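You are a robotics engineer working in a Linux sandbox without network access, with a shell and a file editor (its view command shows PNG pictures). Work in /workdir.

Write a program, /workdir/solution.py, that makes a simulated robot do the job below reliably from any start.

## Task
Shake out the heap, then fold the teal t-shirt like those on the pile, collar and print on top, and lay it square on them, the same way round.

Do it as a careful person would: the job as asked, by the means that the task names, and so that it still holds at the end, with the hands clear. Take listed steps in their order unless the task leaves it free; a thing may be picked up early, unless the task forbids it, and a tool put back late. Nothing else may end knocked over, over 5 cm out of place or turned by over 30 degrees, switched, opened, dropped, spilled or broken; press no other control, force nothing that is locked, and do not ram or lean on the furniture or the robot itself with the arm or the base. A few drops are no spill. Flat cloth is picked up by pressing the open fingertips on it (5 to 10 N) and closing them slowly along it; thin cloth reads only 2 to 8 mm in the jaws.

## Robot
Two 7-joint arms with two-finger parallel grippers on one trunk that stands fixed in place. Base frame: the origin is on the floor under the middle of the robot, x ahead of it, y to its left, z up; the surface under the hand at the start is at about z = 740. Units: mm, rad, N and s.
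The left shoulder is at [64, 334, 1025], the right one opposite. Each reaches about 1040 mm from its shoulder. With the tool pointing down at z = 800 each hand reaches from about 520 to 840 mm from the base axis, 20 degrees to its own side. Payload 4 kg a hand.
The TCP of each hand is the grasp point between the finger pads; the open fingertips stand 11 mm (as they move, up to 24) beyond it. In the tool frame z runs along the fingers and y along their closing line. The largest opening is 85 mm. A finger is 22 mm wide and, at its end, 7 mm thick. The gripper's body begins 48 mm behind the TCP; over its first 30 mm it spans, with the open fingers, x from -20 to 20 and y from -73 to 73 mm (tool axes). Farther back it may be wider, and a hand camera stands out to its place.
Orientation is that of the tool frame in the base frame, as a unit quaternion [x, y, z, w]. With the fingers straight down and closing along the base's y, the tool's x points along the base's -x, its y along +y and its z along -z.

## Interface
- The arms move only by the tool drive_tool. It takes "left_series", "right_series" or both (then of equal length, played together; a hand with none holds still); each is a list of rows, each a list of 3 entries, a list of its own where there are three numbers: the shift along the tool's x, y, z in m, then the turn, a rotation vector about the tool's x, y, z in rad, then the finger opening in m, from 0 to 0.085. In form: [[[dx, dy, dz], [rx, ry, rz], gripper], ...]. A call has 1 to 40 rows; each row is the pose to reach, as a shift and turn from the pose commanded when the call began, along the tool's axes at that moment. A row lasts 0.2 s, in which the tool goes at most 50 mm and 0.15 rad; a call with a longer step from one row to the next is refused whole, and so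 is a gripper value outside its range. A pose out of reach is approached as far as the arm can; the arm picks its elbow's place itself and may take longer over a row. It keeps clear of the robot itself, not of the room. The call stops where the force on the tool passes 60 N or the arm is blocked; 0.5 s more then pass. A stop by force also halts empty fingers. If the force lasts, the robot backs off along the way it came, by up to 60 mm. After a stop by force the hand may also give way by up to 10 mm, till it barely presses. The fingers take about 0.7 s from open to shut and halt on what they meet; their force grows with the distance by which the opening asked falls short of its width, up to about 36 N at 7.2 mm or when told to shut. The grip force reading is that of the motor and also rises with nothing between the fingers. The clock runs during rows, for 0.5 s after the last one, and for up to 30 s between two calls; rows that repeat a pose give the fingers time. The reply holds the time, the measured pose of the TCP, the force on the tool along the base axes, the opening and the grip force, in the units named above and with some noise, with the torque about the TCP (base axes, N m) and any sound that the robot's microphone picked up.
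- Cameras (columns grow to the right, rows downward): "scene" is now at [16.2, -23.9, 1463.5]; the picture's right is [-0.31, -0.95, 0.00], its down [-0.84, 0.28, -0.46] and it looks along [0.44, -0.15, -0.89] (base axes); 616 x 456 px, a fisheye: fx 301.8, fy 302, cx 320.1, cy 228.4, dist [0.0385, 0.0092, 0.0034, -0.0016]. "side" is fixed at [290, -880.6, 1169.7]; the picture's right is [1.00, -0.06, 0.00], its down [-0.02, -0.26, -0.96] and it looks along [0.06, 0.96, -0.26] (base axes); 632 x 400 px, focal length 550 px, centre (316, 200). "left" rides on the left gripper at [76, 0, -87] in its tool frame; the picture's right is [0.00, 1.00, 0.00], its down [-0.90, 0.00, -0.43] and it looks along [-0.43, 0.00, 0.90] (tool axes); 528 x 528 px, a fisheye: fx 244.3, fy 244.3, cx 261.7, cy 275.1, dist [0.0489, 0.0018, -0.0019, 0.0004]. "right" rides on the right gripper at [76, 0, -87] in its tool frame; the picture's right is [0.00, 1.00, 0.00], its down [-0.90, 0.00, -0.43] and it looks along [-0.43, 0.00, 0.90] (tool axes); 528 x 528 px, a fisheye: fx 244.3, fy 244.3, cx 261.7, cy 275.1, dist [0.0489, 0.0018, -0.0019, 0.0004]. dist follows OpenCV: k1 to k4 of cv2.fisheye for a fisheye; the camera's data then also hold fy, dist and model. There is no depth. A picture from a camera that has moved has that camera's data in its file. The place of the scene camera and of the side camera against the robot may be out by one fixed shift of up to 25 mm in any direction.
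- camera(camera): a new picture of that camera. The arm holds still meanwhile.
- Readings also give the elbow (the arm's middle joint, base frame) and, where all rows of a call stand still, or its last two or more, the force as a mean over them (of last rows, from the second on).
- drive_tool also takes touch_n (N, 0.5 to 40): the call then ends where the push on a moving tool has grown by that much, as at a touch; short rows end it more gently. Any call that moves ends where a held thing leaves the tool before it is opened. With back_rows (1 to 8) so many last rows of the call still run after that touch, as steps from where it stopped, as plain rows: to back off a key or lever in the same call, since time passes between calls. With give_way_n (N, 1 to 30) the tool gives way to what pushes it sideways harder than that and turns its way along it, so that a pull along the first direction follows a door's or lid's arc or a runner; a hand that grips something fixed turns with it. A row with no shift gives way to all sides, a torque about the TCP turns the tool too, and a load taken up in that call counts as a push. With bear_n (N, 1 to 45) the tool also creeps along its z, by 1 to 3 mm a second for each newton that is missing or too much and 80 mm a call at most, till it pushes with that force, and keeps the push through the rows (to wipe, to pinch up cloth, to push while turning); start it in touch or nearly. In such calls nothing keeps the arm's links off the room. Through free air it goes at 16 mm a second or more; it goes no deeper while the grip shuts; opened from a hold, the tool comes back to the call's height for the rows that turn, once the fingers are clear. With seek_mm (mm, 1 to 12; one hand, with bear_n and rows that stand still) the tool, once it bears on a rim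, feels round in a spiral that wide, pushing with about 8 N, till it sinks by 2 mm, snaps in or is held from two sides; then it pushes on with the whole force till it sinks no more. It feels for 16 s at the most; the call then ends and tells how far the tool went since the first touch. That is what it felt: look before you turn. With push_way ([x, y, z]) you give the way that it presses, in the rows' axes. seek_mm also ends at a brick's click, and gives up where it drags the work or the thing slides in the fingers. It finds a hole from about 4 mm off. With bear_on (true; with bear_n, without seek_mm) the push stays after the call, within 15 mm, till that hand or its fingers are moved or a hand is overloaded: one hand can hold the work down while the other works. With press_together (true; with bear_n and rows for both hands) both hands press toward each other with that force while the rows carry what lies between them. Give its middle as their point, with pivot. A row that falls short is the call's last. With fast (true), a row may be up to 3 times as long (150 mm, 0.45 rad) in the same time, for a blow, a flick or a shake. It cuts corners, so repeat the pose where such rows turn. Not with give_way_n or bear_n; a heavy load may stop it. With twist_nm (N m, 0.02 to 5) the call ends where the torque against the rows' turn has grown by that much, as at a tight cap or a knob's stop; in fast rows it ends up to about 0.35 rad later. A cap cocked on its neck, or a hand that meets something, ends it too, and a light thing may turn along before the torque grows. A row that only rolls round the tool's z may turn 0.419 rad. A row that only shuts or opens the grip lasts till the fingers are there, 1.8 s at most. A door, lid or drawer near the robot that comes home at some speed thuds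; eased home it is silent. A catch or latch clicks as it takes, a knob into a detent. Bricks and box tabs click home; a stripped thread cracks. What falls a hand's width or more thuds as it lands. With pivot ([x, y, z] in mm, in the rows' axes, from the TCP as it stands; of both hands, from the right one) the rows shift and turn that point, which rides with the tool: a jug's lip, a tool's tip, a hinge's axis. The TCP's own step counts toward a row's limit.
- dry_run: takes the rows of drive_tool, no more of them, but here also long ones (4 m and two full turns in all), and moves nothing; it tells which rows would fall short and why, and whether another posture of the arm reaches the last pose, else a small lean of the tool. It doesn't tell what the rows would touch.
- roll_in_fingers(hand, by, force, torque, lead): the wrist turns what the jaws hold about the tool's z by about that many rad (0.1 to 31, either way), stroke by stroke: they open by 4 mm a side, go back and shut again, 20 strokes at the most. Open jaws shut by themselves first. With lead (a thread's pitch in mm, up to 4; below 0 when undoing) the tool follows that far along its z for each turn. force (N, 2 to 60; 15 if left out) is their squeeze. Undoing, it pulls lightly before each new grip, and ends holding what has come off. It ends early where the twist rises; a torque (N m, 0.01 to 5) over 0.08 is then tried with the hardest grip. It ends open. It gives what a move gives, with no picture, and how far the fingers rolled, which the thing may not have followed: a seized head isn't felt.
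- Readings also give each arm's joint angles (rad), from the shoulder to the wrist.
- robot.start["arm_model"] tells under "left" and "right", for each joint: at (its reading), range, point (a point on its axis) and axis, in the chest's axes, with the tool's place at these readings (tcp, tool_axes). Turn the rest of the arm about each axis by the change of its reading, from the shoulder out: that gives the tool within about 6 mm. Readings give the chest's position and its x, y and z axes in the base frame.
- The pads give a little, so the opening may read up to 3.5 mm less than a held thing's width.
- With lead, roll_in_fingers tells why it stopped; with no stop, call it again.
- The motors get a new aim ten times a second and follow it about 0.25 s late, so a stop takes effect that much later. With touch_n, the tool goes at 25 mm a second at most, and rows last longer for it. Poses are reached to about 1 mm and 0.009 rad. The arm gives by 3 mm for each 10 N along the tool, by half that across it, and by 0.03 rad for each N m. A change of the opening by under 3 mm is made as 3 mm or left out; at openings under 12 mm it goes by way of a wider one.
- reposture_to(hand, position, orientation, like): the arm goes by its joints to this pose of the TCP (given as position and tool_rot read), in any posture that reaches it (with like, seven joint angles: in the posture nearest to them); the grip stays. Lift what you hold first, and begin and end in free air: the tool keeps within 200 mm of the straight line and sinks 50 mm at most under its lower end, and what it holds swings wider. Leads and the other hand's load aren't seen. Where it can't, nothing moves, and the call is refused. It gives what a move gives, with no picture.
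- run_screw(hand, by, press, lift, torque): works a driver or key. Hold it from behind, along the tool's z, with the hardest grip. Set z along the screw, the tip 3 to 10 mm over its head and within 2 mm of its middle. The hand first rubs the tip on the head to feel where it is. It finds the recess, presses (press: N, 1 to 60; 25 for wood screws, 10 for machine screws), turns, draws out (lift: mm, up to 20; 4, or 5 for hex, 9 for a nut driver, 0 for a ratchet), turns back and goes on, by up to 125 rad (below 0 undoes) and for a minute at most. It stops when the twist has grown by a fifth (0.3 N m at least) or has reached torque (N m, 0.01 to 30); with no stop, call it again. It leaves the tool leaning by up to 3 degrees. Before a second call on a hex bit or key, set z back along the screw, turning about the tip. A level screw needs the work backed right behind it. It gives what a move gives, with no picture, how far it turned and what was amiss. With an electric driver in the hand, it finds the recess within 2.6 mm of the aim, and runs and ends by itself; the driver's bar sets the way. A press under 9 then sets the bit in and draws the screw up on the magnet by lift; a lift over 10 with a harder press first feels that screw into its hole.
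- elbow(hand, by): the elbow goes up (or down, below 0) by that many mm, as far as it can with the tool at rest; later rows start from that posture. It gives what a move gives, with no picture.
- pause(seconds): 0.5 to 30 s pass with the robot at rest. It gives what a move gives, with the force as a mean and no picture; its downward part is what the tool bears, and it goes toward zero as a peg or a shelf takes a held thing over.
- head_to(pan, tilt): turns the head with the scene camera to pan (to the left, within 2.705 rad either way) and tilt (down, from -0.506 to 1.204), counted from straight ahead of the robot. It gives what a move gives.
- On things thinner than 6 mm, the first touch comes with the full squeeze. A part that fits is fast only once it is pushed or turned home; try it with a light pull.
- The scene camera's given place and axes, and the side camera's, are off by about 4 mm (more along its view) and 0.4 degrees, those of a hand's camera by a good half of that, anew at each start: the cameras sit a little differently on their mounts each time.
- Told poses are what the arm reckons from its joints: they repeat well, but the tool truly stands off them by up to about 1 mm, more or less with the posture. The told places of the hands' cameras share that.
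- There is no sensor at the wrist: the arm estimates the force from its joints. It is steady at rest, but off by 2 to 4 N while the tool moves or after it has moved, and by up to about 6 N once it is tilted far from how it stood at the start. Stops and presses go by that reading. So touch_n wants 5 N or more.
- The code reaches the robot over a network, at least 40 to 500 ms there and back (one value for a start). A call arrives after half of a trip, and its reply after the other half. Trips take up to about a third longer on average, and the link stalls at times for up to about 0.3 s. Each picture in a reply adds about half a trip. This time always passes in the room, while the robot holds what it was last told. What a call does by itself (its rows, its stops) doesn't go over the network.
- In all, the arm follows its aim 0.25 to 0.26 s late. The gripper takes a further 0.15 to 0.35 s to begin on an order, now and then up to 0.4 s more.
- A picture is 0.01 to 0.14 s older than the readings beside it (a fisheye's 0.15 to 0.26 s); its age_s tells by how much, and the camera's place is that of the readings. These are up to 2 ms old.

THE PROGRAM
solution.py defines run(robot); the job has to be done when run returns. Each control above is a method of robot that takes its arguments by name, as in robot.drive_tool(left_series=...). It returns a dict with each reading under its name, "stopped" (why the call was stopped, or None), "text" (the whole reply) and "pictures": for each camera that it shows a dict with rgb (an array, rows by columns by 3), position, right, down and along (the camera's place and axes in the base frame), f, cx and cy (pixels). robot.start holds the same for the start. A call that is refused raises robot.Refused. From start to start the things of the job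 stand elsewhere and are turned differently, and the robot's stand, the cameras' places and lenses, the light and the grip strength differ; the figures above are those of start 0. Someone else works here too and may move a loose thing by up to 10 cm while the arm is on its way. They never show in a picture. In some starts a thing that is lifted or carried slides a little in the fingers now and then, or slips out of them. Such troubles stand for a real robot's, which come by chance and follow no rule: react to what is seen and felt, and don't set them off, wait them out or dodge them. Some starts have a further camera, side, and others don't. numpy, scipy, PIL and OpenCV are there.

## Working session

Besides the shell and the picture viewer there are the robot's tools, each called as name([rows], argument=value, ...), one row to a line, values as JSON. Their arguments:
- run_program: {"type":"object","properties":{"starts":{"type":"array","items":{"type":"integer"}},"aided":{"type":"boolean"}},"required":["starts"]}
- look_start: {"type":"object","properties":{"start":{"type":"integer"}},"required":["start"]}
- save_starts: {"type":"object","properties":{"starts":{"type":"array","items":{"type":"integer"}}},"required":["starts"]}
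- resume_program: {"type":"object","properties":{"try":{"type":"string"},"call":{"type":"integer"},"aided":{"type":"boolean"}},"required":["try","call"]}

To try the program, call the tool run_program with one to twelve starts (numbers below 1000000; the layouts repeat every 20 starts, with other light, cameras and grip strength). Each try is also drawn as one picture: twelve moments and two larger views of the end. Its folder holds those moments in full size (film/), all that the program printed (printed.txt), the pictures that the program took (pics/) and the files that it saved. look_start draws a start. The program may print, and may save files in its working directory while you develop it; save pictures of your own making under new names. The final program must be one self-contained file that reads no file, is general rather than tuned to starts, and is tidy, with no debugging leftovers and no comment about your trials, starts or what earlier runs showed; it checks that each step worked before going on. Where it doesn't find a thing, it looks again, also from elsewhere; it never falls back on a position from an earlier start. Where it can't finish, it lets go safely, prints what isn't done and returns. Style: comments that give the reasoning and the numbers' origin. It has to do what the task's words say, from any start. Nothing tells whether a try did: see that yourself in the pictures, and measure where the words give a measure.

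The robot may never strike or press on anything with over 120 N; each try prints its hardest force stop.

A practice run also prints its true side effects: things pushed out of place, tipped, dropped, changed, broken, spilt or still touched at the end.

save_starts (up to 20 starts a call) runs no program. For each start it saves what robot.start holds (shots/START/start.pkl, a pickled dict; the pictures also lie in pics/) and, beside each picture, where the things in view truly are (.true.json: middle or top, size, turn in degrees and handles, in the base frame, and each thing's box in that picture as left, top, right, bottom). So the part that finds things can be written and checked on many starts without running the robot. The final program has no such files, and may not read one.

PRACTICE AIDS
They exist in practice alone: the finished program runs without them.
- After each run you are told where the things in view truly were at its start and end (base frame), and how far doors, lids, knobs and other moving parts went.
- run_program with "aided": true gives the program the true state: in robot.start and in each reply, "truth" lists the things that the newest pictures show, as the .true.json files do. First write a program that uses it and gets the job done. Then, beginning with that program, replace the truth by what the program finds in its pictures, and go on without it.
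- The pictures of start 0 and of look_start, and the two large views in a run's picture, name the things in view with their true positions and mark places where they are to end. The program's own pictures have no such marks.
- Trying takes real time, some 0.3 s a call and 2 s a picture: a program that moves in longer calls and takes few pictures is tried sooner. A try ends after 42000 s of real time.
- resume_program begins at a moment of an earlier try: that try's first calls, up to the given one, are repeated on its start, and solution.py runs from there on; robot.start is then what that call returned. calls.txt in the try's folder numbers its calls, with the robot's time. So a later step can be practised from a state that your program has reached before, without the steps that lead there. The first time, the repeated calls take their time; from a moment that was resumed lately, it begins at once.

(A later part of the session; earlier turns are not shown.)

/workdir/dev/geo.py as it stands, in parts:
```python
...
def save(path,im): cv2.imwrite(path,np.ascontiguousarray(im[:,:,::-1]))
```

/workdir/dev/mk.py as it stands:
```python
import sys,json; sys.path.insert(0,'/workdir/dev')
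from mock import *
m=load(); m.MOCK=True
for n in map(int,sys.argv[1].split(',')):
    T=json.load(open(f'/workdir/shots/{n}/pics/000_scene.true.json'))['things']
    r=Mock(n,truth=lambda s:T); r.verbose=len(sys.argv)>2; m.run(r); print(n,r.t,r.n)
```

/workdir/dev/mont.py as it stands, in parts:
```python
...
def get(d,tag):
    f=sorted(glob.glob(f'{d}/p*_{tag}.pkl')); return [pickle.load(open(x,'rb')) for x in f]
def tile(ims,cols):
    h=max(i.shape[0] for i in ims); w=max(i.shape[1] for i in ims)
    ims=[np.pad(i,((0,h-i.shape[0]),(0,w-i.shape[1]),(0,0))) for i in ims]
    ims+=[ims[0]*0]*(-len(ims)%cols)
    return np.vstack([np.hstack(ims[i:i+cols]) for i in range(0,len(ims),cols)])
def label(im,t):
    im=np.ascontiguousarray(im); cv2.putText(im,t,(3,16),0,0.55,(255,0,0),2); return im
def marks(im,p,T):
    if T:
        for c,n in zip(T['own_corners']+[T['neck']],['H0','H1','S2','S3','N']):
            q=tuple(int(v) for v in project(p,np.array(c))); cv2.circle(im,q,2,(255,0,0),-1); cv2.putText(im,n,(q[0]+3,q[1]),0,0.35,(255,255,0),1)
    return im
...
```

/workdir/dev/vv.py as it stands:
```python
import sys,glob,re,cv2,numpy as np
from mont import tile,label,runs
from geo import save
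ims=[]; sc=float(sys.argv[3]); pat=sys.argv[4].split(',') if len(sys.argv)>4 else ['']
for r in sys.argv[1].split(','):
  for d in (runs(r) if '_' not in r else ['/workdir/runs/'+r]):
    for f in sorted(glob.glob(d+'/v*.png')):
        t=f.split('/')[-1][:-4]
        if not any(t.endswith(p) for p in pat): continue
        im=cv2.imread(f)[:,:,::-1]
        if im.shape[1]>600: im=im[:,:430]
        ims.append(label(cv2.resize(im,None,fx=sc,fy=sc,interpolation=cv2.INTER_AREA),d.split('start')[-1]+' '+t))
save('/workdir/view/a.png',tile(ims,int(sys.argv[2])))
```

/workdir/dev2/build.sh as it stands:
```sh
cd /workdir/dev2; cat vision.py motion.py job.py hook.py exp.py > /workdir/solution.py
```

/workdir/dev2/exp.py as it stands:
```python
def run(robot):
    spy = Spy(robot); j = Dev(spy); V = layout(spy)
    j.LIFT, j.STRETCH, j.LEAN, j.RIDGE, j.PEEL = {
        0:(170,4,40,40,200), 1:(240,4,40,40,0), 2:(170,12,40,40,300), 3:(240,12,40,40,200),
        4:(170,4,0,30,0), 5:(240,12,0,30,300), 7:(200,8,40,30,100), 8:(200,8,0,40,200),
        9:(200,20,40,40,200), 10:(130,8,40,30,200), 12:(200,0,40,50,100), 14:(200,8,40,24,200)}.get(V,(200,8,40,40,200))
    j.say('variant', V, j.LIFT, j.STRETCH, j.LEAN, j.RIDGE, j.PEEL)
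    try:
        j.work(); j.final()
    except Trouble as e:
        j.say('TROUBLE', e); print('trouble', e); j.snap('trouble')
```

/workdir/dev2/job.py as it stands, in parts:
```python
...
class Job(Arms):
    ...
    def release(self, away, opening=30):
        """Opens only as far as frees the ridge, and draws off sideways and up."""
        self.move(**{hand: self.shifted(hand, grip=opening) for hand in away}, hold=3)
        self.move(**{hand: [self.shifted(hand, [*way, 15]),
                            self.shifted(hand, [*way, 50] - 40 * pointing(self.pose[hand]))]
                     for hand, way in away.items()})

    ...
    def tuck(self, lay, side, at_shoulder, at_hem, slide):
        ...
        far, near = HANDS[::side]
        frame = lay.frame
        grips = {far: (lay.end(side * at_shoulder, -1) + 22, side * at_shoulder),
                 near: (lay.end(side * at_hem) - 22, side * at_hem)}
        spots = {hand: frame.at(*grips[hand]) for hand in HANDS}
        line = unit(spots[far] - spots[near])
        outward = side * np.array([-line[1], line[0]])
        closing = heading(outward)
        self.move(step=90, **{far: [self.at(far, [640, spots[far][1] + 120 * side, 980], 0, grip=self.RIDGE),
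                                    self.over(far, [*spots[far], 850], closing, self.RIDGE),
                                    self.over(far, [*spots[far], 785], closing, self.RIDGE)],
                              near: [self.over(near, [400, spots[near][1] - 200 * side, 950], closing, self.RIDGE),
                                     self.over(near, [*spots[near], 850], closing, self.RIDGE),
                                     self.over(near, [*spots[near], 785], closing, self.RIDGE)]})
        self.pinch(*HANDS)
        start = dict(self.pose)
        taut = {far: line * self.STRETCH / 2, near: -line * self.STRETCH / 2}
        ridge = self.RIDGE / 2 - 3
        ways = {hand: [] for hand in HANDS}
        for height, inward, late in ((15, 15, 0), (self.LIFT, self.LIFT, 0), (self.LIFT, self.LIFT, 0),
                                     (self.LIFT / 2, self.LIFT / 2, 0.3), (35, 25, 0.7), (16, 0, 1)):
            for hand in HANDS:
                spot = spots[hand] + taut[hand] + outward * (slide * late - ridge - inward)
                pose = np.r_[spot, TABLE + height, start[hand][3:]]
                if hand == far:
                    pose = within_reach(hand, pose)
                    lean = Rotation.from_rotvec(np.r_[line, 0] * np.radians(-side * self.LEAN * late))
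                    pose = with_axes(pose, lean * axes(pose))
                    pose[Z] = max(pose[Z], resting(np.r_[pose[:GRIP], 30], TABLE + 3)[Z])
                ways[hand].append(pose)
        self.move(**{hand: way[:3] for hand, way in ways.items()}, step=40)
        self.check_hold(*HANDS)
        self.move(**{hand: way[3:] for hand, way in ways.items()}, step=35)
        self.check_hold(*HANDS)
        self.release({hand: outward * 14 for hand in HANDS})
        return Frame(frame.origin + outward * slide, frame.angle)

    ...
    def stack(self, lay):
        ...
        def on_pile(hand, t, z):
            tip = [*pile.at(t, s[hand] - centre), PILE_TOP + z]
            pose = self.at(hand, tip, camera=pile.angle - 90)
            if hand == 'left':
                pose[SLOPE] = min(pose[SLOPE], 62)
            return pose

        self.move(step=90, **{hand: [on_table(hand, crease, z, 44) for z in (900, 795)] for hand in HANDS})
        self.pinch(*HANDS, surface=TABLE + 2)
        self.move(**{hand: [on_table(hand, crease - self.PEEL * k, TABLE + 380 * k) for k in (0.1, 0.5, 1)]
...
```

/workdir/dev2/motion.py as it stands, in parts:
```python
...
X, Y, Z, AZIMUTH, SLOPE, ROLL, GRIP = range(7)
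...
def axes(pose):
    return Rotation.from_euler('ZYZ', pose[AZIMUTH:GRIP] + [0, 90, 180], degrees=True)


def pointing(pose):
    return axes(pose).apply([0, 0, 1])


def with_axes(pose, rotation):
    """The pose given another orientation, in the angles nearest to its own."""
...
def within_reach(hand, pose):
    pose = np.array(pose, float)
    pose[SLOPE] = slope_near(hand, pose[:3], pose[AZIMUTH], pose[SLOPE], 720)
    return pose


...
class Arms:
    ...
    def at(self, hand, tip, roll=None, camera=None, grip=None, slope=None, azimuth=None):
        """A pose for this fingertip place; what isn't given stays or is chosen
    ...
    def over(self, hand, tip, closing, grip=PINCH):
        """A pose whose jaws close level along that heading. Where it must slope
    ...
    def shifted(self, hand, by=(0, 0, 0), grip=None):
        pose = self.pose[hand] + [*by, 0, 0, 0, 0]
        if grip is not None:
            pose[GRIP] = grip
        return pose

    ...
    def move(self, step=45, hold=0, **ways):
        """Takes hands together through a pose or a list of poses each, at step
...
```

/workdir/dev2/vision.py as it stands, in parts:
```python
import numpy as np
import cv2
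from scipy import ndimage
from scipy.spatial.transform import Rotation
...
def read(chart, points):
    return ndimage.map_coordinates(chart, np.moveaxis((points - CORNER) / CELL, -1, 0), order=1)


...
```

```bash
cd /workdir/dev2; python3 - <<'EOF'
s=open('job.py').read()
s=s.replace('''                    pose = within_reach(hand, pose)
                    lean = Rotation.from_rotvec(np.r_[line, 0] * np.radians(-side * self.LEAN * late))
                    pose = with_axes(pose, lean * axes(pose))
''','''                    pose[SLOPE] = min(pose[SLOPE], 50)
                    lean = self.LEAN * late + 45 * (1 - late) if height > 15 else 0
                    pose = with_axes(pose, Rotation.from_rotvec(np.r_[line, 0] * np.radians(-side * lean)) * axes(pose))
''')
s=s.replace('''        self.move(step=90, **{far: [self.at(far, [640, spots[far][1] + 120 * side, 980], 0, grip=self.RIDGE),
                                    self.over(far, [*spots[far], 850], closing, self.RIDGE),
                                    self.over(far, [*spots[far], 785], closing, self.RIDGE)],''','''        hover = self.over(far, [*spots[far], 785], closing, self.RIDGE)
        hover[SLOPE] = min(hover[SLOPE], 50)
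        self.move(step=90, **{far: [self.at(far, [640, spots[far][1] + 120 * side, 980], 0, grip=self.RIDGE),
                                    hover + [-20, 0, 65, 0, 0, 0, 0], hover],''').replace("                    pose[SLOPE] = min(pose[SLOPE], 50)\n","")
open('job.py','w').write(s)
EOF
sh build.sh; python3 mk.py 3,1,12,18,14,11 2>&1 | grep -v "'shake'" | cut -c1-220
```

```text
== layout 3
3 185 103
== layout 1
1 184 103
== layout 12
12 182 103
== layout 18
['stack'] call 96: err 0 dq 0.11 clear [28. 79.] [ 1.3  1.3 -0.6  0.5  0.7  0.8 -0.2] [-1.3  0.7 -0.2  1.7  0.1  0.8 -0.4]
['stack', 'release'] call 98: err 0 dq 0.00 clear [28. 79.] [ 1.3  1.3 -0.6  0.5  0.7  0.8 -0.2] [-1.3  0.7 -0.2  1.7  0.1  0.8 -0.4]
['stack', 'release'] call 99: err 0 dq 0.10 clear [16. 74.] [ 1.2  1.2 -0.6  0.6  0.7  0.9 -0.2] [-1.3  0.6 -0.2  1.6  0.1  1.  -0.4]
18 185 103
== layout 14
14 184 103
== layout 11
['stack'] call 94: err 97 dq 2.17 clear [109. 125.] [ 1.   1.4  0.8  0.1  1.8 -0.  -1.8] [-0.7  0.7 -0.1  0.6  0.1  1.5 -1.1]
kinematics failed
```

```bash
cd /workdir/dev2; python3 - <<'EOF'
s=open('job.py').read()
s=s.replace('''        self.move(**{hand: [self.shifted(hand, [*way, 15]),
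                            self.shifted(hand, [*way, 50] - 40 * pointing(self.pose[hand]))]
                     for hand, way in away.items()})''','''        with suppress(Trouble):                      # empty hands may fall short
            self.move(**{hand: [self.shifted(hand, [*way, 15]), self.shifted(hand, [*way, 75])]
                         for hand, way in away.items()})''')
s=s.replace('''            if hand == 'left':
                pose[SLOPE] = min(pose[SLOPE], 62)
            return pose''','''            if hand == 'left':
                # At the near edge its wrist swings out, past the right shoulder.
                swing = np.interp(t, [150, 350], [0, -16])
                pose = self.at(hand, tip, camera=pile.angle - 90, azimuth=pose[AZIMUTH] + swing)
                pose[SLOPE] = min(pose[SLOPE], 62)
            return pose''')
open('job.py','w').write(s)
s=open('vision.py').read()
s=s.replace("import numpy as np\nimport cv2\n","from contextlib import suppress\n\nimport cv2\nimport numpy as np\n")
open('vision.py','w').write(s)
EOF
sed -i 's/ 14:(200,8,40,24,200)/ 18:(200,8,40,24,200)/' exp.py; sh build.sh; python3 mk.py 18,0,7,10 2>&1 | grep -v "'shake'" | cut -c1-220
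```

```text
== layout 18
18 184 103
== layout 0
0 184 103
== layout 7
7 182 103
== layout 10
10 183 103
```

run_program(starts=[0,1,2,3,4,5,7,8,9,10,12,18], aided=true)

```text
start 0: the program ran to its end; ended at 233 s after 105 calls; force stops 0; side effects: none; picture: runs/009_start0/film.png
truly, at the start (base frame, mm): teal t-shirt middle [393.0, -157.0, 784.0], its own corners (two of the hem, then the upper outer ends) [[487.0, -149.0, 744.0], [383.0, -176.0, 742.0], [474.0, -32.0, 752.0], [462.0, -217.0, 741.0]], the middle of its top edge [284.0, -126.0, 745.0], 12% lying open; folded teal t-shirt middle [406.0, -610.0, 769.0], turned -89.0 degrees; folded teal t-shirt middle [420.0, -606.0, 749.0], turned -90.0 degrees
truly, at the end (base frame, mm): teal t-shirt middle [398.0, -608.0, 792.0], its own corners (two of the hem, then the upper outer ends) [[527.0, -508.0, 799.0], [537.0, -748.0, 783.0], [496.0, -711.0, 788.0], [506.0, -551.0, 794.0]], the middle of its top edge [581.0, -621.0, 781.0], 32% lying open; folded teal t-shirt middle [406.0, -610.0, 769.0], turned -89.0 degrees; folded teal t-shirt middle [420.0, -606.0, 749.0], turned -90.0 degrees
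truly, parts that move: light switch rocker turns from -7 (shut) to 7 (open) degrees: 7 at the start, 7 to 7 on the way, 7 at the end; second light switch rocker turns from -7 (shut) to 7 (open) degrees: 7 at the start, 7 to 7 on the way, 7 at the end; door lever turns from 0 (shut) to 40 (open) degrees: -0 at the start, -0 to -0 on the way, -0 at the end

start 1: the program ran to its end; ended at 236 s after 105 calls; force stops 0; side effects: none; picture: runs/009_start1/film.png
truly, at the start (base frame, mm): teal t-shirt middle [393.0, -157.0, 784.0], its own corners (two of the hem, then the upper outer ends) [[487.0, -149.0, 744.0], [383.0, -176.0, 742.0], [474.0, -32.0, 752.0], [462.0, -217.0, 741.0]], the middle of its top edge [284.0, -126.0, 745.0], 12% lying open; folded teal t-shirt middle [416.0, -560.0, 769.0], turned -91.0 degrees; folded teal t-shirt middle [430.0, -559.0, 749.0], turned -92.0 degrees
truly, at the end (base frame, mm): teal t-shirt middle [404.0, -560.0, 789.0], its own corners (two of the hem, then the upper outer ends) [[559.0, -426.0, 783.0], [541.0, -707.0, 781.0], [512.0, -600.0, 784.0], [499.0, -547.0, 785.0]], the middle of its top edge [584.0, -556.0, 781.0], 32% lying open; folded teal t-shirt middle [416.0, -560.0, 769.0], turned -91.0 degrees; folded teal t-shirt middle [430.0, -559.0, 749.0], turned -92.0 degrees
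truly, parts that move: light switch rocker turns from -7 (shut) to 7 (open) degrees: 7 at the start, 7 to 7 on the way, 7 at the end; second light switch rocker turns from -7 (shut) to 7 (open) degrees: 7 at the start, 7 to 7 on the way, 7 at the end; door lever turns from 0 (shut) to 40 (open) degrees: -0 at the start, -0 to -0 on the way, -0 at the end

start 2: the program ran to its end; ended at 223 s after 105 calls; force stops 0; side effects: none; picture: runs/009_start2/film.png
truly, at the start (base frame, mm): teal t-shirt middle [393.0, -157.0, 784.0], its own corners (two of the hem, then the upper outer ends) [[487.0, -149.0, 744.0], [383.0, -176.0, 742.0], [474.0, -32.0, 752.0], [462.0, -217.0, 741.0]], the middle of its top edge [284.0, -126.0, 745.0], 12% lying open; folded teal t-shirt middle [414.0, -598.0, 769.0], turned -90.0 degrees; folded teal t-shirt middle [428.0, -595.0, 749.0], turned -91.0 degrees
truly, at the end (base frame, mm): teal t-shirt middle [412.0, -589.0, 793.0], its own corners (two of the hem, then the upper outer ends) [[507.0, -437.0, 769.0], [525.0, -719.0, 789.0], [501.0, -627.0, 794.0], [543.0, -483.0, 780.0]], the middle of its top edge [596.0, -631.0, 781.0], 33% lying open; folded teal t-shirt middle [414.0, -598.0, 769.0], turned -90.0 degrees; folded teal t-shirt middle [428.0, -595.0, 749.0], turned -91.0 degrees
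truly, parts that move: light switch rocker turns from -7 (shut) to 7 (open) degrees: 7 at the start, 7 to 7 on the way, 7 at the end; second light switch rocker turns from -7 (shut) to 7 (open) degrees: 7 at the start, 7 to 7 on the way, 7 at the end; door lever turns from 0 (shut) to 40 (open) degrees: -0 at the start, -0 to -0 on the way, -0 at the end

start 3: the program ran to its end; ended at 231 s after 105 calls; force stops 0; side effects: none; picture: runs/009_start3/film.png
truly, at the start (base frame, mm): teal t-shirt middle [377.0, -112.0, 784.0], its own corners (two of the hem, then the upper outer ends) [[283.0, -120.0, 744.0], [387.0, -94.0, 742.0], [297.0, -238.0, 752.0], [308.0, -53.0, 741.0]], the middle of its top edge [486.0, -144.0, 745.0], 12% lying open; folded teal t-shirt middle [421.0, -587.0, 769.0], turned -96.0 degrees; folded teal t-shirt middle [435.0, -593.0, 749.0], turned -98.0 degrees
truly, at the end (base frame, mm): teal t-shirt middle [419.0, -592.0, 788.0], its own corners (two of the hem, then the upper outer ends) [[586.0, -466.0, 781.0], [513.0, -751.0, 742.0], [533.0, -715.0, 790.0], [511.0, -570.0, 784.0]], the middle of its top edge [594.0, -595.0, 781.0], 33% lying open; folded teal t-shirt middle [421.0, -587.0, 769.0], turned -96.0 degrees; folded teal t-shirt middle [435.0, -593.0, 749.0], turned -98.0 degrees
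truly, parts that move: light switch rocker turns from -7 (shut) to 7 (open) degrees: 7 at the start, 7 to 7 on the way, 7 at the end; second light switch rocker turns from -7 (shut) to 7 (open) degrees: 7 at the start, 7 to 7 on the way, 7 at the end; door lever turns from 0 (shut) to 40 (open) degrees: -0 at the start, -0 to -0 on the way, -0 at the end

start 4: the program ran to its end; ended at 259 s after 105 calls; force stops 0; side effects: none; picture: runs/009_start4/film.png
truly, at the start (base frame, mm): teal t-shirt middle [393.0, -157.0, 784.0], its own corners (two of the hem, then the upper outer ends) [[487.0, -149.0, 744.0], [383.0, -176.0, 742.0], [474.0, -32.0, 752.0], [462.0, -217.0, 741.0]], the middle of its top edge [284.0, -126.0, 745.0], 12% lying open; folded teal t-shirt middle [435.0, -561.0, 769.0], turned -100.0 degrees; folded teal t-shirt middle [448.0, -563.0, 749.0], turned -101.0 degrees
truly, at the end (base frame, mm): teal t-shirt middle [437.0, -578.0, 792.0], its own corners (two of the hem, then the upper outer ends) [[612.0, -461.0, 774.0], [524.0, -735.0, 762.0], [511.0, -660.0, 785.0], [550.0, -482.0, 784.0]], the middle of its top edge [611.0, -659.0, 792.0], 32% lying open; folded teal t-shirt middle [435.0, -561.0, 769.0], turned -100.0 degrees; folded teal t-shirt middle [448.0, -563.0, 749.0], turned -101.0 degrees
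truly, parts that move: light switch rocker turns from -7 (shut) to 7 (open) degrees: 7 at the start, 7 to 7 on the way, 7 at the end; second light switch rocker turns from -7 (shut) to 7 (open) degrees: 7 at the start, 7 to 7 on the way, 7 at the end; door lever turns from 0 (shut) to 40 (open) degrees: -0 at the start, -0 to -0 on the way, -0 at the end

start 5: the program ran to its end; ended at 242 s after 99 calls; force stops 0; side effects: fair tee is still touched; picture: runs/009_start5/film.png
truly, at the start (base frame, mm): teal t-shirt middle [393.0, -157.0, 784.0], its own corners (two of the hem, then the upper outer ends) [[487.0, -149.0, 744.0], [383.0, -176.0, 742.0], [474.0, -32.0, 752.0], [462.0, -217.0, 741.0]], the middle of its top edge [284.0, -126.0, 745.0], 12% lying open; folded teal t-shirt middle [406.0, -501.0, 769.0], turned -84.0 degrees; folded teal t-shirt middle [418.0, -492.0, 749.0], turned -86.0 degrees
truly, at the end (base frame, mm): teal t-shirt middle [414.0, -502.0, 792.0], its own corners (two of the hem, then the upper outer ends) [[510.0, -346.0, 744.0], [549.0, -618.0, 789.0], [497.0, -508.0, 788.0], [514.0, -403.0, 798.0]], the middle of its top edge [594.0, -531.0, 784.0], 32% lying open; folded teal t-shirt middle [406.0, -501.0, 769.0], turned -84.0 degrees; folded teal t-shirt middle [418.0, -492.0, 749.0], turned -86.0 degrees
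truly, parts that move: light switch rocker turns from -7 (shut) to 7 (open) degrees: 7 at the start, 7 to 7 on the way, 7 at the end; second light switch rocker turns from -7 (shut) to 7 (open) degrees: 7 at the start, 7 to 7 on the way, 7 at the end; door lever turns from 0 (shut) to 40 (open) degrees: -0 at the start, -0 to -0 on the way, -0 at the end
trouble stopped in row 17 (left hand): the held thing left the tool; the commanded pose is now the measured one

start 7: the program ran to its end; ended at 235 s after 105 calls; force stops 0; side effects: none; picture: runs/009_start7/film.png
truly, at the start (base frame, mm): teal t-shirt middle [393.0, -157.0, 784.0], its own corners (two of the hem, then the upper outer ends) [[487.0, -149.0, 744.0], [383.0, -176.0, 742.0], [474.0, -32.0, 752.0], [462.0, -217.0, 741.0]], the middle of its top edge [284.0, -126.0, 745.0], 12% lying open; folded teal t-shirt middle [395.0, -496.0, 769.0], turned -89.0 degrees; folded teal t-shirt middle [408.0, -492.0, 749.0], turned -90.0 degrees
truly, at the end (base frame, mm): teal t-shirt middle [409.0, -478.0, 797.0], its own corners (two of the hem, then the upper outer ends) [[492.0, -351.0, 776.0], [450.0, -592.0, 793.0], [488.0, -515.0, 807.0], [508.0, -409.0, 780.0]], the middle of its top edge [611.0, -477.0, 766.0], 33% lying open; folded teal t-shirt middle [395.0, -496.0, 769.0], turned -89.0 degrees; folded teal t-shirt middle [408.0, -492.0, 749.0], turned -90.0 degrees
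truly, parts that move: light switch rocker turns from -7 (shut) to 7 (open) degrees: 7 at the start, 7 to 7 on the way, 7 at the end; second light switch rocker turns from -7 (shut) to 7 (open) degrees: 7 at the start, 7 to 7 on the way, 7 at the end; door lever turns from 0 (shut) to 40 (open) degrees: -0 at the start, -0 to -0 on the way, -0 at the end

start 8: the program ran to its end; ended at 211 s after 95 calls; force stops 0; side effects: fair tee is still touched; picture: runs/009_start8/film.png
truly, at the start (base frame, mm): teal t-shirt middle [377.0, -112.0, 784.0], its own corners (two of the hem, then the upper outer ends) [[283.0, -120.0, 744.0], [387.0, -94.0, 742.0], [297.0, -238.0, 752.0], [308.0, -53.0, 741.0]], the middle of its top edge [486.0, -144.0, 745.0], 12% lying open; folded teal t-shirt middle [432.0, -518.0, 769.0], turned -91.0 degrees; folded teal t-shirt middle [447.0, -518.0, 749.0], turned -92.0 degrees
truly, at the end (base frame, mm): teal t-shirt middle [741.0, -54.0, 887.0], its own corners (two of the hem, then the upper outer ends) [[562.0, -80.0, 742.0], [750.0, -105.0, 798.0], [788.0, -42.0, 826.0], [753.0, -30.0, 741.0]], the middle of its top edge [796.0, -114.0, 761.0], 14% lying open; second light switch rocker middle [986.0, -13.0, 1193.0], turned to 7.0 degrees (shut -7.0, open 7.0); light switch rocker middle [986.0, 14.0, 1193.0], turned to 7.0 degrees (shut -7.0, open 7.0); door lever middle [1022.0, 412.0, 1021.0], turned to -0.0 degrees (shut 0.0, open 40.0)
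truly, parts that move: light switch rocker turns from -7 (shut) to 7 (open) degrees: 7 at the start, 7 to 7 on the way, 7 at the end; second light switch rocker turns from -7 (shut) to 7 (open) degrees: 7 at the start, 7 to 7 on the way, 7 at the end; door lever turns from 0 (shut) to 40 (open) degrees: -0 at the start, -0 to -0 on the way, -0 at the end
trouble the left hand is empty

start 9: the program ran to its end; ended at 206 s after 105 calls; force stops 0; side effects: none; picture: runs/009_start9/film.png
truly, at the start (base frame, mm): teal t-shirt middle [393.0, -157.0, 784.0], its own corners (two of the hem, then the upper outer ends) [[487.0, -149.0, 744.0], [383.0, -176.0, 742.0], [474.0, -32.0, 752.0], [462.0, -217.0, 741.0]], the middle of its top edge [284.0, -126.0, 745.0], 12% lying open; folded teal t-shirt middle [430.0, -562.0, 769.0], turned -82.0 degrees; folded teal t-shirt middle [441.0, -549.0, 749.0], turned -84.0 degrees
truly, at the end (base frame, mm): teal t-shirt middle [419.0, -561.0, 788.0], its own corners (two of the hem, then the upper outer ends) [[542.0, -397.0, 775.0], [574.0, -689.0, 776.0], [538.0, -590.0, 785.0], [512.0, -494.0, 785.0]], the middle of its top edge [596.0, -537.0, 781.0], 33% lying open; folded teal t-shirt middle [430.0, -562.0, 769.0], turned -82.0 degrees; folded teal t-shirt middle [441.0, -549.0, 749.0], turned -84.0 degrees
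truly, parts that move: light switch rocker turns from -7 (shut) to 7 (open) degrees: 7 at the start, 7 to 7 on the way, 7 at the end; second light switch rocker turns from -7 (shut) to 7 (open) degrees: 7 at the start, 7 to 7 on the way, 7 at the end; door lever turns from 0 (shut) to 40 (open) degrees: -0 at the start, -0 to -0 on the way, -0 at the end

start 10: the program ran to its end; ended at 234 s after 105 calls; force stops 0; side effects: none; picture: runs/009_start10/film.png
truly, at the start (base frame, mm): teal t-shirt middle [377.0, -113.0, 784.0], its own corners (two of the hem, then the upper outer ends) [[283.0, -121.0, 744.0], [387.0, -94.0, 742.0], [296.0, -238.0, 752.0], [308.0, -53.0, 741.0]], the middle of its top edge [486.0, -144.0, 745.0], 12% lying open; folded teal t-shirt middle [420.0, -571.0, 769.0], turned -100.0 degrees; folded teal t-shirt middle [432.0, -573.0, 749.0], turned -101.0 degrees
truly, at the end (base frame, mm): teal t-shirt middle [409.0, -558.0, 787.0], its own corners (two of the hem, then the upper outer ends) [[555.0, -423.0, 742.0], [501.0, -759.0, 754.0], [484.0, -666.0, 786.0], [516.0, -377.0, 757.0]], the middle of its top edge [583.0, -600.0, 781.0], 34% lying open; folded teal t-shirt middle [420.0, -571.0, 769.0], turned -100.0 degrees; folded teal t-shirt middle [432.0, -573.0, 749.0], turned -101.0 degrees
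truly, parts that move: light switch rocker turns from -7 (shut) to 7 (open) degrees: 7 at the start, 7 to 7 on the way, 7 at the end; second light switch rocker turns from -7 (shut) to 7 (open) degrees: 7 at the start, 7 to 7 on the way, 7 at the end; door lever turns from 0 (shut) to 40 (open) degrees: -0 at the start, -0 to -0 on the way, -0 at the end

start 12: the program ran to its end; ended at 206 s after 105 calls; force stops 0; side effects: none; picture: runs/009_start12/film.png
truly, at the start (base frame, mm): teal t-shirt middle [393.0, -157.0, 784.0], its own corners (two of the hem, then the upper outer ends) [[487.0, -149.0, 744.0], [383.0, -176.0, 742.0], [474.0, -32.0, 752.0], [462.0, -217.0, 741.0]], the middle of its top edge [284.0, -126.0, 745.0], 12% lying open; folded teal t-shirt middle [419.0, -476.0, 769.0], turned -93.0 degrees; folded teal t-shirt middle [433.0, -478.0, 749.0], turned -94.0 degrees
truly, at the end (base frame, mm): teal t-shirt middle [412.0, -471.0, 791.0], its own corners (two of the hem, then the upper outer ends) [[563.0, -295.0, 742.0], [525.0, -614.0, 790.0], [520.0, -524.0, 793.0], [521.0, -385.0, 792.0]], the middle of its top edge [589.0, -487.0, 781.0], 31% lying open; folded teal t-shirt middle [419.0, -476.0, 769.0], turned -93.0 degrees; folded teal t-shirt middle [433.0, -478.0, 749.0], turned -94.0 degrees
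truly, parts that move: light switch rocker turns from -7 (shut) to 7 (open) degrees: 7 at the start, 7 to 7 on the way, 7 at the end; second light switch rocker turns from -7 (shut) to 7 (open) degrees: 7 at the start, 7 to 7 on the way, 7 at the end; door lever turns from 0 (shut) to 40 (open) degrees: -0 at the start, -0 to -0 on the way, -0 at the end

start 18: the program ran to its end; ended at 228 s after 105 calls; force stops 0; side effects: none; picture: runs/009_start18/film.png
truly, at the start (base frame, mm): teal t-shirt middle [393.0, -157.0, 784.0], its own corners (two of the hem, then the upper outer ends) [[487.0, -149.0, 744.0], [383.0, -176.0, 742.0], [474.0, -32.0, 752.0], [462.0, -217.0, 741.0]], the middle of its top edge [284.0, -126.0, 745.0], 12% lying open; folded teal t-shirt middle [410.0, -636.0, 769.0], turned -83.0 degrees; folded teal t-shirt middle [422.0, -625.0, 749.0], turned -84.0 degrees
truly, at the end (base frame, mm): teal t-shirt middle [441.0, -633.0, 792.0], its own corners (two of the hem, then the upper outer ends) [[519.0, -544.0, 781.0], [526.0, -777.0, 756.0], [514.0, -731.0, 785.0], [478.0, -495.0, 782.0]], the middle of its top edge [601.0, -625.0, 769.0], 35% lying open; folded teal t-shirt middle [410.0, -636.0, 769.0], turned -83.0 degrees; folded teal t-shirt middle [422.0, -625.0, 749.0], turned -84.0 degrees
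truly, parts that move: light switch rocker turns from -7 (shut) to 7 (open) degrees: 7 at the start, 7 to 7 on the way, 7 at the end; second light switch rocker turns from -7 (shut) to 7 (open) degrees: 7 at the start, 7 to 7 on the way, 7 at the end; door lever turns from 0 (shut) to 40 (open) degrees: -0 at the start, -0 to -0 on the way, -0 at the end
```

```bash
cd /workdir/dev; python3 vv.py 009 5 0.8 _final
```

```text
(no output)
```

View /workdir/view/a.png

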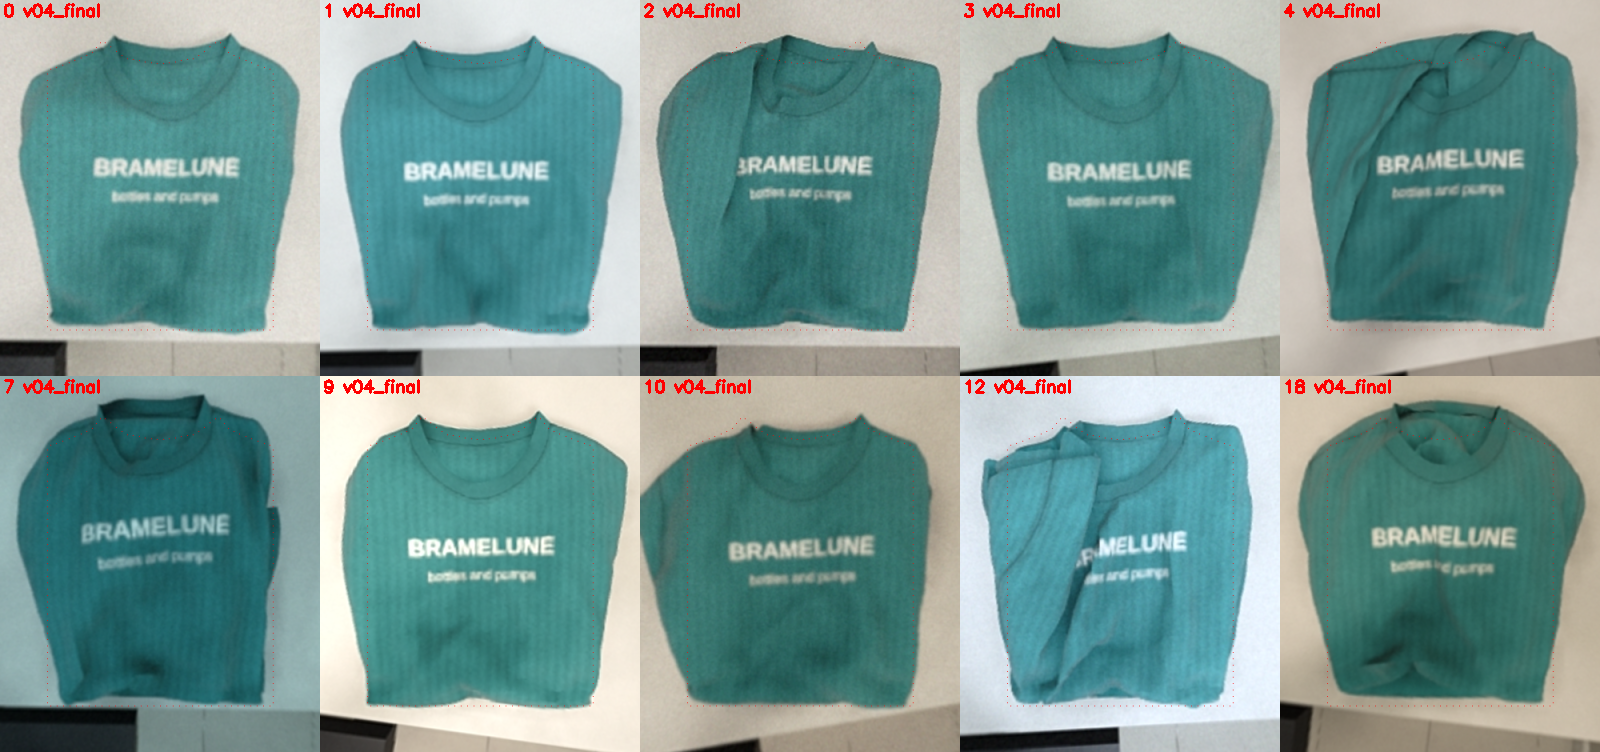

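```bash
cd /workdir/dev; python3 vv.py 009 6 0.52 _A; cp ../view/a.png ../view/b.png; python3 vv.py 009 12 0.5 _C; cp ../view/a.png ../view/c.png; python3 vv.py 009 12 0.345 _B; python3 -c "
import cv2,numpy as np
a=[cv2.imread('/workdir/view/'+n+'.png') for n in 'bac']; w=max(i.shape[1] for i in a)
cv2.imwrite('/workdir/view/a.png',np.vstack([np.pad(i,((0,0),(0,w-i.shape[1]),(0,0))) for i in a]))"; cd ../runs; for n in 0 1 2 3 4 5 7 8 9 10 12 18; do grep -h "variant\|LAY\|TROUBLE" 009_start$n/log.txt | sed 's/\. / /g; s/\.\]/]/g' | cut -c1-170; done; grep -h PILE 009*/log.txt | awk 'NR%3==0'
```

```text
variant 0 170 4 40 40 200
LAY A [895.2 -99.6] 3.3 0.4 0.97 l [209 279 245 247 247 163] r [231 277 225 227 227 225] end [645 651 659]
LAY B [888.8  17.8] 3.1 0.43 0.94 l [155 149 147 149 151 151] r [227 297 229 225 221 215] end [661 659 665]
LAY C [888.9  13.2] 2.8 0.48 0.74 l [151 149 149 149 151 149] r [127 121 113 119 123 127] end [661 667 675]
variant 1 240 4 40 40 0
LAY A [ 923.4 -144.4] -0.0 0.49 0.83 l [225 299 251 251 251 255] r [233 275 231 229 227 223] end [675 673 671]
LAY B [928.5 -37 ] -2.5 0.55 0.69 l [151 143 141 139 139 145] r [233 311 235 235 235 235] end [697 685 677]
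LAY C [927.5 -24.4] -1.3 0.52 0.74 l [141 133 131 131 135 141] r [143 137 129 135 141 145] end [695 689 685]
variant 2 170 12 40 40 300
LAY A [ 919.3 -147.3] -1.0 0.52 0.8 l [215 293 243 241 241 239] r [233 277 235 235 235 233] end [669 667 667]
LAY B [923.6 -18.9] -1.1 0.49 0.86 l [139 135 135 137 137 141] r [237 323 233 233 233 233] end [689 673 673]
LAY C [923.2 -22.6] -0.8 0.52 0.58 l [133 133 133 137 139 143] r [135 133 133 133 131 135] end [689 677 689]
variant 3 240 12 40 40 200
LAY A [ 925.9 -150.1] -2.2 0.43 0.76 l [223 315 251 247 245 245] r [229 285 235 237 239 241] end [683 675 669]
LAY B [925.7 -35.2] -1.8 0.53 0.87 l [149 149 149 153 153 155] r [229 299 233 233 231 231] end [697 681 681]
LAY C [926.2 -32.6] -0.8 0.39 0.87 l [143 143 139 137 141 155] r [133 123 117 115 115 121] end [697 693 699]
variant 4 170 4 0 30 0
LAY A [905.3 -93.3] 1.3 0.53 0.77 l [213 287 243 243 245 249] r [237 289 231 231 233 237] end [661 661 661]
LAY B [907.9   1.1] 1.2 0.7 0.79 l [151 151 149 147 149 151] r [235 327 229 231 229 229] end [675 679 677]
LAY C [907    4.7] 1.6 0.54 0.79 l [145 147 147 147 147 147] r [133 121 115 121 125 131] end [677 677 679]
variant 5 240 12 0 30 300
LAY A [906.3 -37.8] 3.6 0.41 0.76 l [215 229 239 241 239 229] r [237 295 237 237 237 237] end [651 659 661]
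LAY B [911.1  38.9] 4.1 0.66 0.67 l [145 143 141 141 141 143] r [239 313 239 237 237 235] end [689 677 671]
LAY C [913.1  45.3] 5.6 0.51 0.64 l [143 141 139 139 141 147] r [143 133 125 121 121 125] end [691 677 685]
TROUBLE stopped in row 17 (left hand): the held thing left the tool; the commanded pose is now the measured one
variant 7 200 8 40 30 100
LAY A [891.6 -63.9] 4.4 0.47 0.78 l [235 251 245 247 249 153] r [229 295 227 229 231 225] end [649 659 675]
LAY B [892.1  32.3] 2.9 0.48 0.78 l [147 139 131 131 135 135] r [241 321 235 235 235 233] end [677 663 671]
LAY C [884.5  42.5] 4.1 0.43 0.44 l [137 133 129 133 135 133] r [145 123 115 121 135 145] end [663 659 661]
variant 8 200 8 0 40 200
LAY A [907.5 -67.6] 3.6 0.42 0.9 l [231 259 251 253 251 249] r [229 283 231 225 225 225] end [665 665 663]
LAY B [910.8  17.3] 3.4 0.53 0.85 l [157 157 155 157 161 161] r [231 335 231 225 223 225] end [689 675 669]
LAY C [910.6  22.6] 2.9 0.64 0.64 l [145 145 145 147 147 149] r [133 129 125 125 129 137] end [689 687 685]
TROUBLE the left hand is empty
variant 9 200 20 40 40 200
LAY A [ 914.5 -104.2] 1.3 0.47 0.79 l [223 301 251 249 251 253] r [225 277 227 227 229 231] end [669 671 669]
LAY B [908.6   1.4] 0.4 0.61 0.8 l [145 143 143 145 143 143] r [229 297 231 233 233 235] end [691 667 675]
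LAY C [912.2  12.5] 0.7 0.66 0.75 l [131 131 131 133 133 135] r [145 141 139 145 147 153] end [693 685 687]
variant 10 130 8 40 30 200
LAY A [ 928.5 -140.6] -1.4 0.47 0.91 l [231 303 249 247 247 249] r [231 301 235 237 237 239] end [681 677 673]
LAY B [931.5 -28.6] -2.3 0.76 0.85 l [139 135 137 137 137 139] r [235 315 239 241 241 243] end [703 691 687]
LAY C [930.7 -30.8] -2.2 0.59 0.83 l [137 133 135 135 135 139] r [141 149 135 137 141 147] end [701 693 695]
variant 12 200 0 40 50 100
LAY A [917.7 -84.7] -1.4 0.45 0.71 l [213 281 241 235 237 239] r [243 291 233 237 237 237] end [665 665 667]
LAY B [922.7 -37.5] -2.0 0.56 0.8 l [157 151 143 141 145 153] r [243 303 235 237 235 235] end [689 685 679]
LAY C [921.7 -40.9] -2.8 0.51 0.63 l [151 145 139 139 139 141] r [125 111 103 117 125 139] end [691 695 685]
variant 18 200 8 40 24 200
LAY A [ 914.5 -122.9] -1.6 0.29 0.66 l [203 305 235 231 233 239] r [233 273 233 235 237 229] end [663 661 657]
LAY B [916.2 -40 ] -2.6 0.5 0.74 l [159 145 137 137 141 145] r [237 285 237 239 241 239] end [687 675 673]
LAY C [914.8 -33.8] -1.4 0.36 0.56 l [153 141 141 143 145 145] r [129 117 115 115 121 119] end [675 669 665]
PILE [ 593.8 -566. ] -1.1 true centre at [177.8   2.6] 0.1
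PILE [ 598.  -604.4] -9.9 true centre at [181.1   2.3] -0.1
PILE [ 594.1 -614.5] 6.9 true centre at [185.3   0.8] 0.1
PILE [ 591.8 -594.2] 0.3 true centre at [177.8  -2.9] -0.3
PILE [ 613.1 -591.1] -10.0 true centre at [180.6  -1.3] 0.0
PILE [ 589.7 -482.8] 5.6 true centre at [184.6  -0.2] 0.4
PILE [ 614.2 -518.8] -0.6 true centre at [182.2  -1.1] -0.4
PILE [ 607.7 -537.1] 7.7 true centre at [179.5  -0.9] 0.3
```

View /workdir/view/a.png

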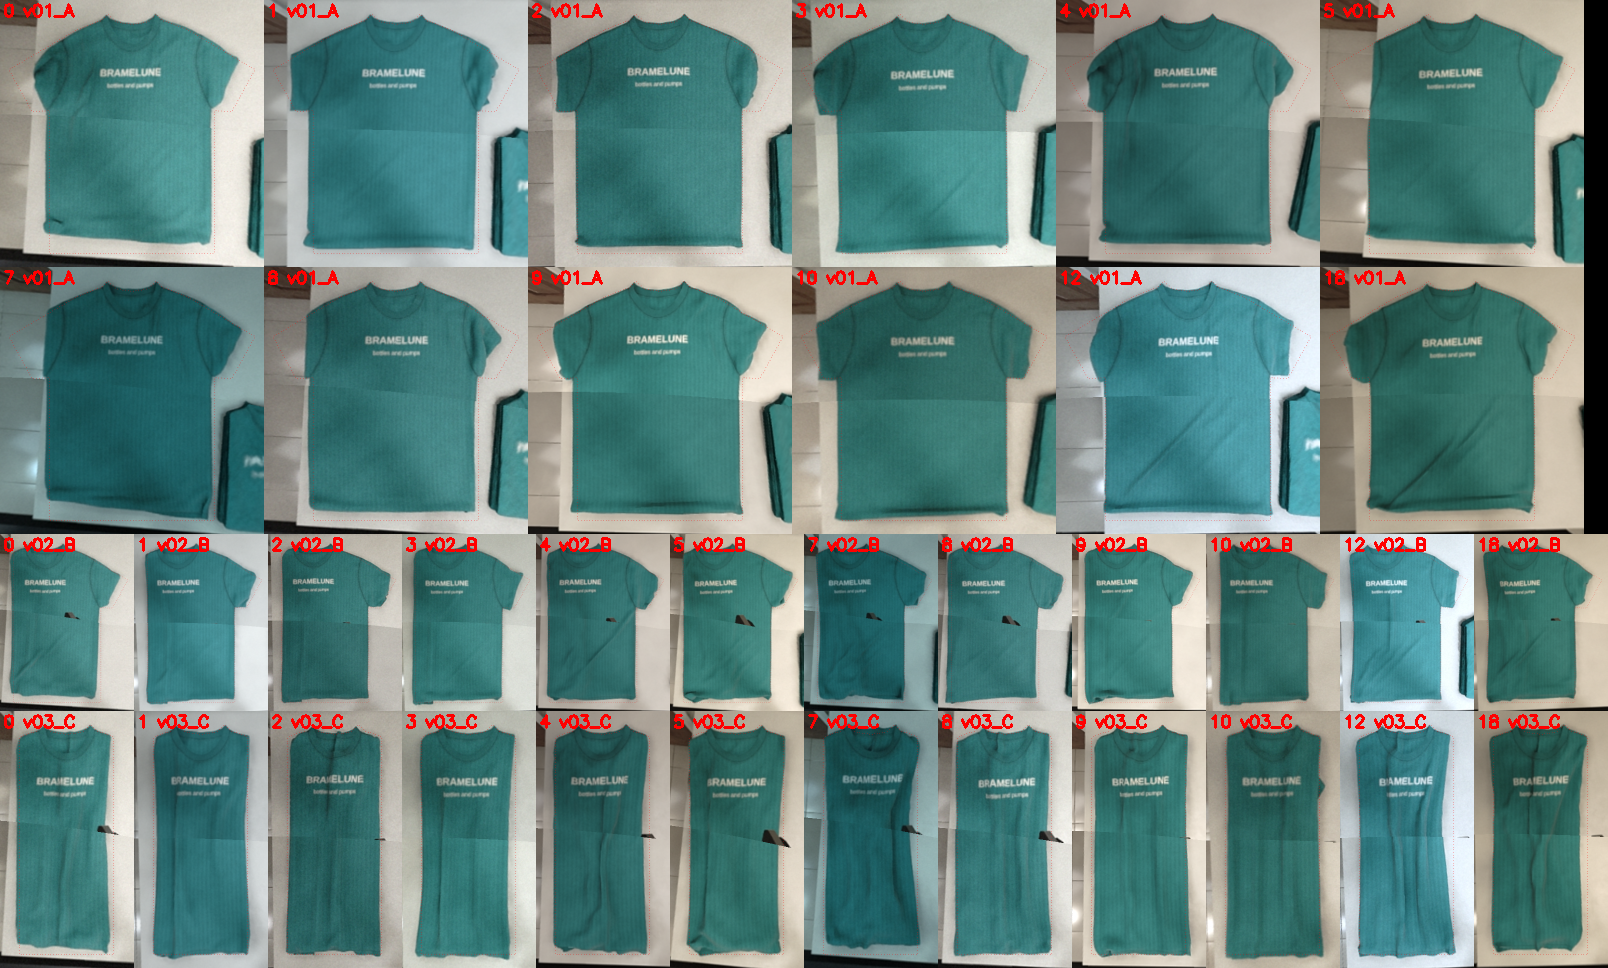

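```bash
cd /workdir/dev; python3 - <<'EOF'
from mont import *
ims=[]
for n in (1,9,12,8):
    d=f'/workdir/runs/009_start{n}'
    for g in get(d,'scene_stack')+get(d,'scene_final')+get(d,'scene_trouble'):
        im=marks(g[3]['rgb'].copy(),g[3],g[4])[100:430,200:600]; ims.append(label(im,f'{n} {g[2]}'))
save('/workdir/view/a.png',tile(ims,4))
EOF
grep "stack" ../runs/009_start8/log.txt | cut -c1-200 | tail -5;  grep "stack" ../runs/009_start5/log.txt | cut -c1-260 | tail -8
```

```text
#90 pic right stack [[222.0, 79.0, 744.0], [248.0, -82.0, 758.0], [760.0, 32.0, 745.0], [756.0, -29.0, 741.0]] [883.0, 20.0, 743.0] 776.0
#91 [2911s 203.3] drive stack (9) | l [533.6, 140.0, 815.6] F[-1.0, -1.1, -0.4] o43.9 | r [546.2, -96.5, 818.0] F[-1.1, 1.2, -0.2] o44.5 
#92 [2924s 204.7] drive stack/pinch (2) | l [534.0, 139.3, 766.3] F[-0.8, 0.1, -0.9] o43.9 | r [546.8, -96.3, 766.0] F[-1.1, 0.7, 7.6] o44.5 
#93 [2965s 206.3] drive stack/pinch (4) | l [534.0, 139.9, 769.1] F[-0.2, -0.4, -1.4] o1.6 | r [547.5, -96.5, 768.3] F[0.1, 0.5, 5.7] o3.6 
#94 [3047s 210.7] drive stack (14) | l [726.2, 140.4, 1140.9] F[-0.3, -0.2, 0.1] o0.0 | r [735.7, -90.0, 1141.0] F[0.9, 0.0, -0.9] o3.2 
#91 [3274s 220.2] drive stack (8) | l [532.4, 137.6, 816.3] F[-0.1, -0.8, -1.2] o44.3 | r [554.8, -91.3, 818.4] F[-0.7, -0.2, 1.9] o44.6 
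#92 [3318s 223.3] drive stack/pinch (2) | l [533.0, 137.0, 766.1] F[0.2, -0.6, 1.3] o44.3 | r [556.1, -90.8, 765.9] F[-1.3, -1.8, 7.2] o43.2 
#93 [3350s 224.9] drive stack/pinch (4) | l [533.0, 136.6, 768.6] F[0.7, -1.2, -1.1] o7.2 | r [555.8, -90.7, 768.9] F[0.0, -2.5, 6.6] o7.2 
#94 [3414s 229.0] drive stack (14) | l [819.9, 158.2, 1139.4] F[-0.5, -1.0, -3.1] o7.2 | r [839.2, -67.3, 1136.8] F[-0.3, 0.0, -1.9] o6.5 
#95 pic scene stack [[762.0, 198.0, 792.0], [815.0, -42.0, 817.0], [847.0, 51.0, 872.0], [852.0, 93.0, 855.0]] [868.0, 10.0, 783.0] 1135.0
#96 [3492s 235.8] drive stack (24) | l [577.6, -355.4, 1175.0] F[-1.3, -1.5, -2.3] o6.8 | r [605.7, -584.4, 1182.0] F[-0.7, 0.5, 0.4] o5.8 
#97 pic scene stack [[520.0, -337.0, 827.0], [588.0, -595.0, 849.0], [594.0, -495.0, 897.0], [592.0, -412.0, 878.0]] [624.0, -530.0, 809.0] 1173.0
#98 [3563s 241.3] drive stack (17) | l [233.0, -393.3, 815.0] F[-1.3, -0.9, -0.7] o0.0 | r [254.9, -620.5, 819.2] F[2.7, -0.7, 2.9] o5.8 STOP stopped in row 17 (left hand): the held thing left the tool; the commanded pose is now the measured one
```

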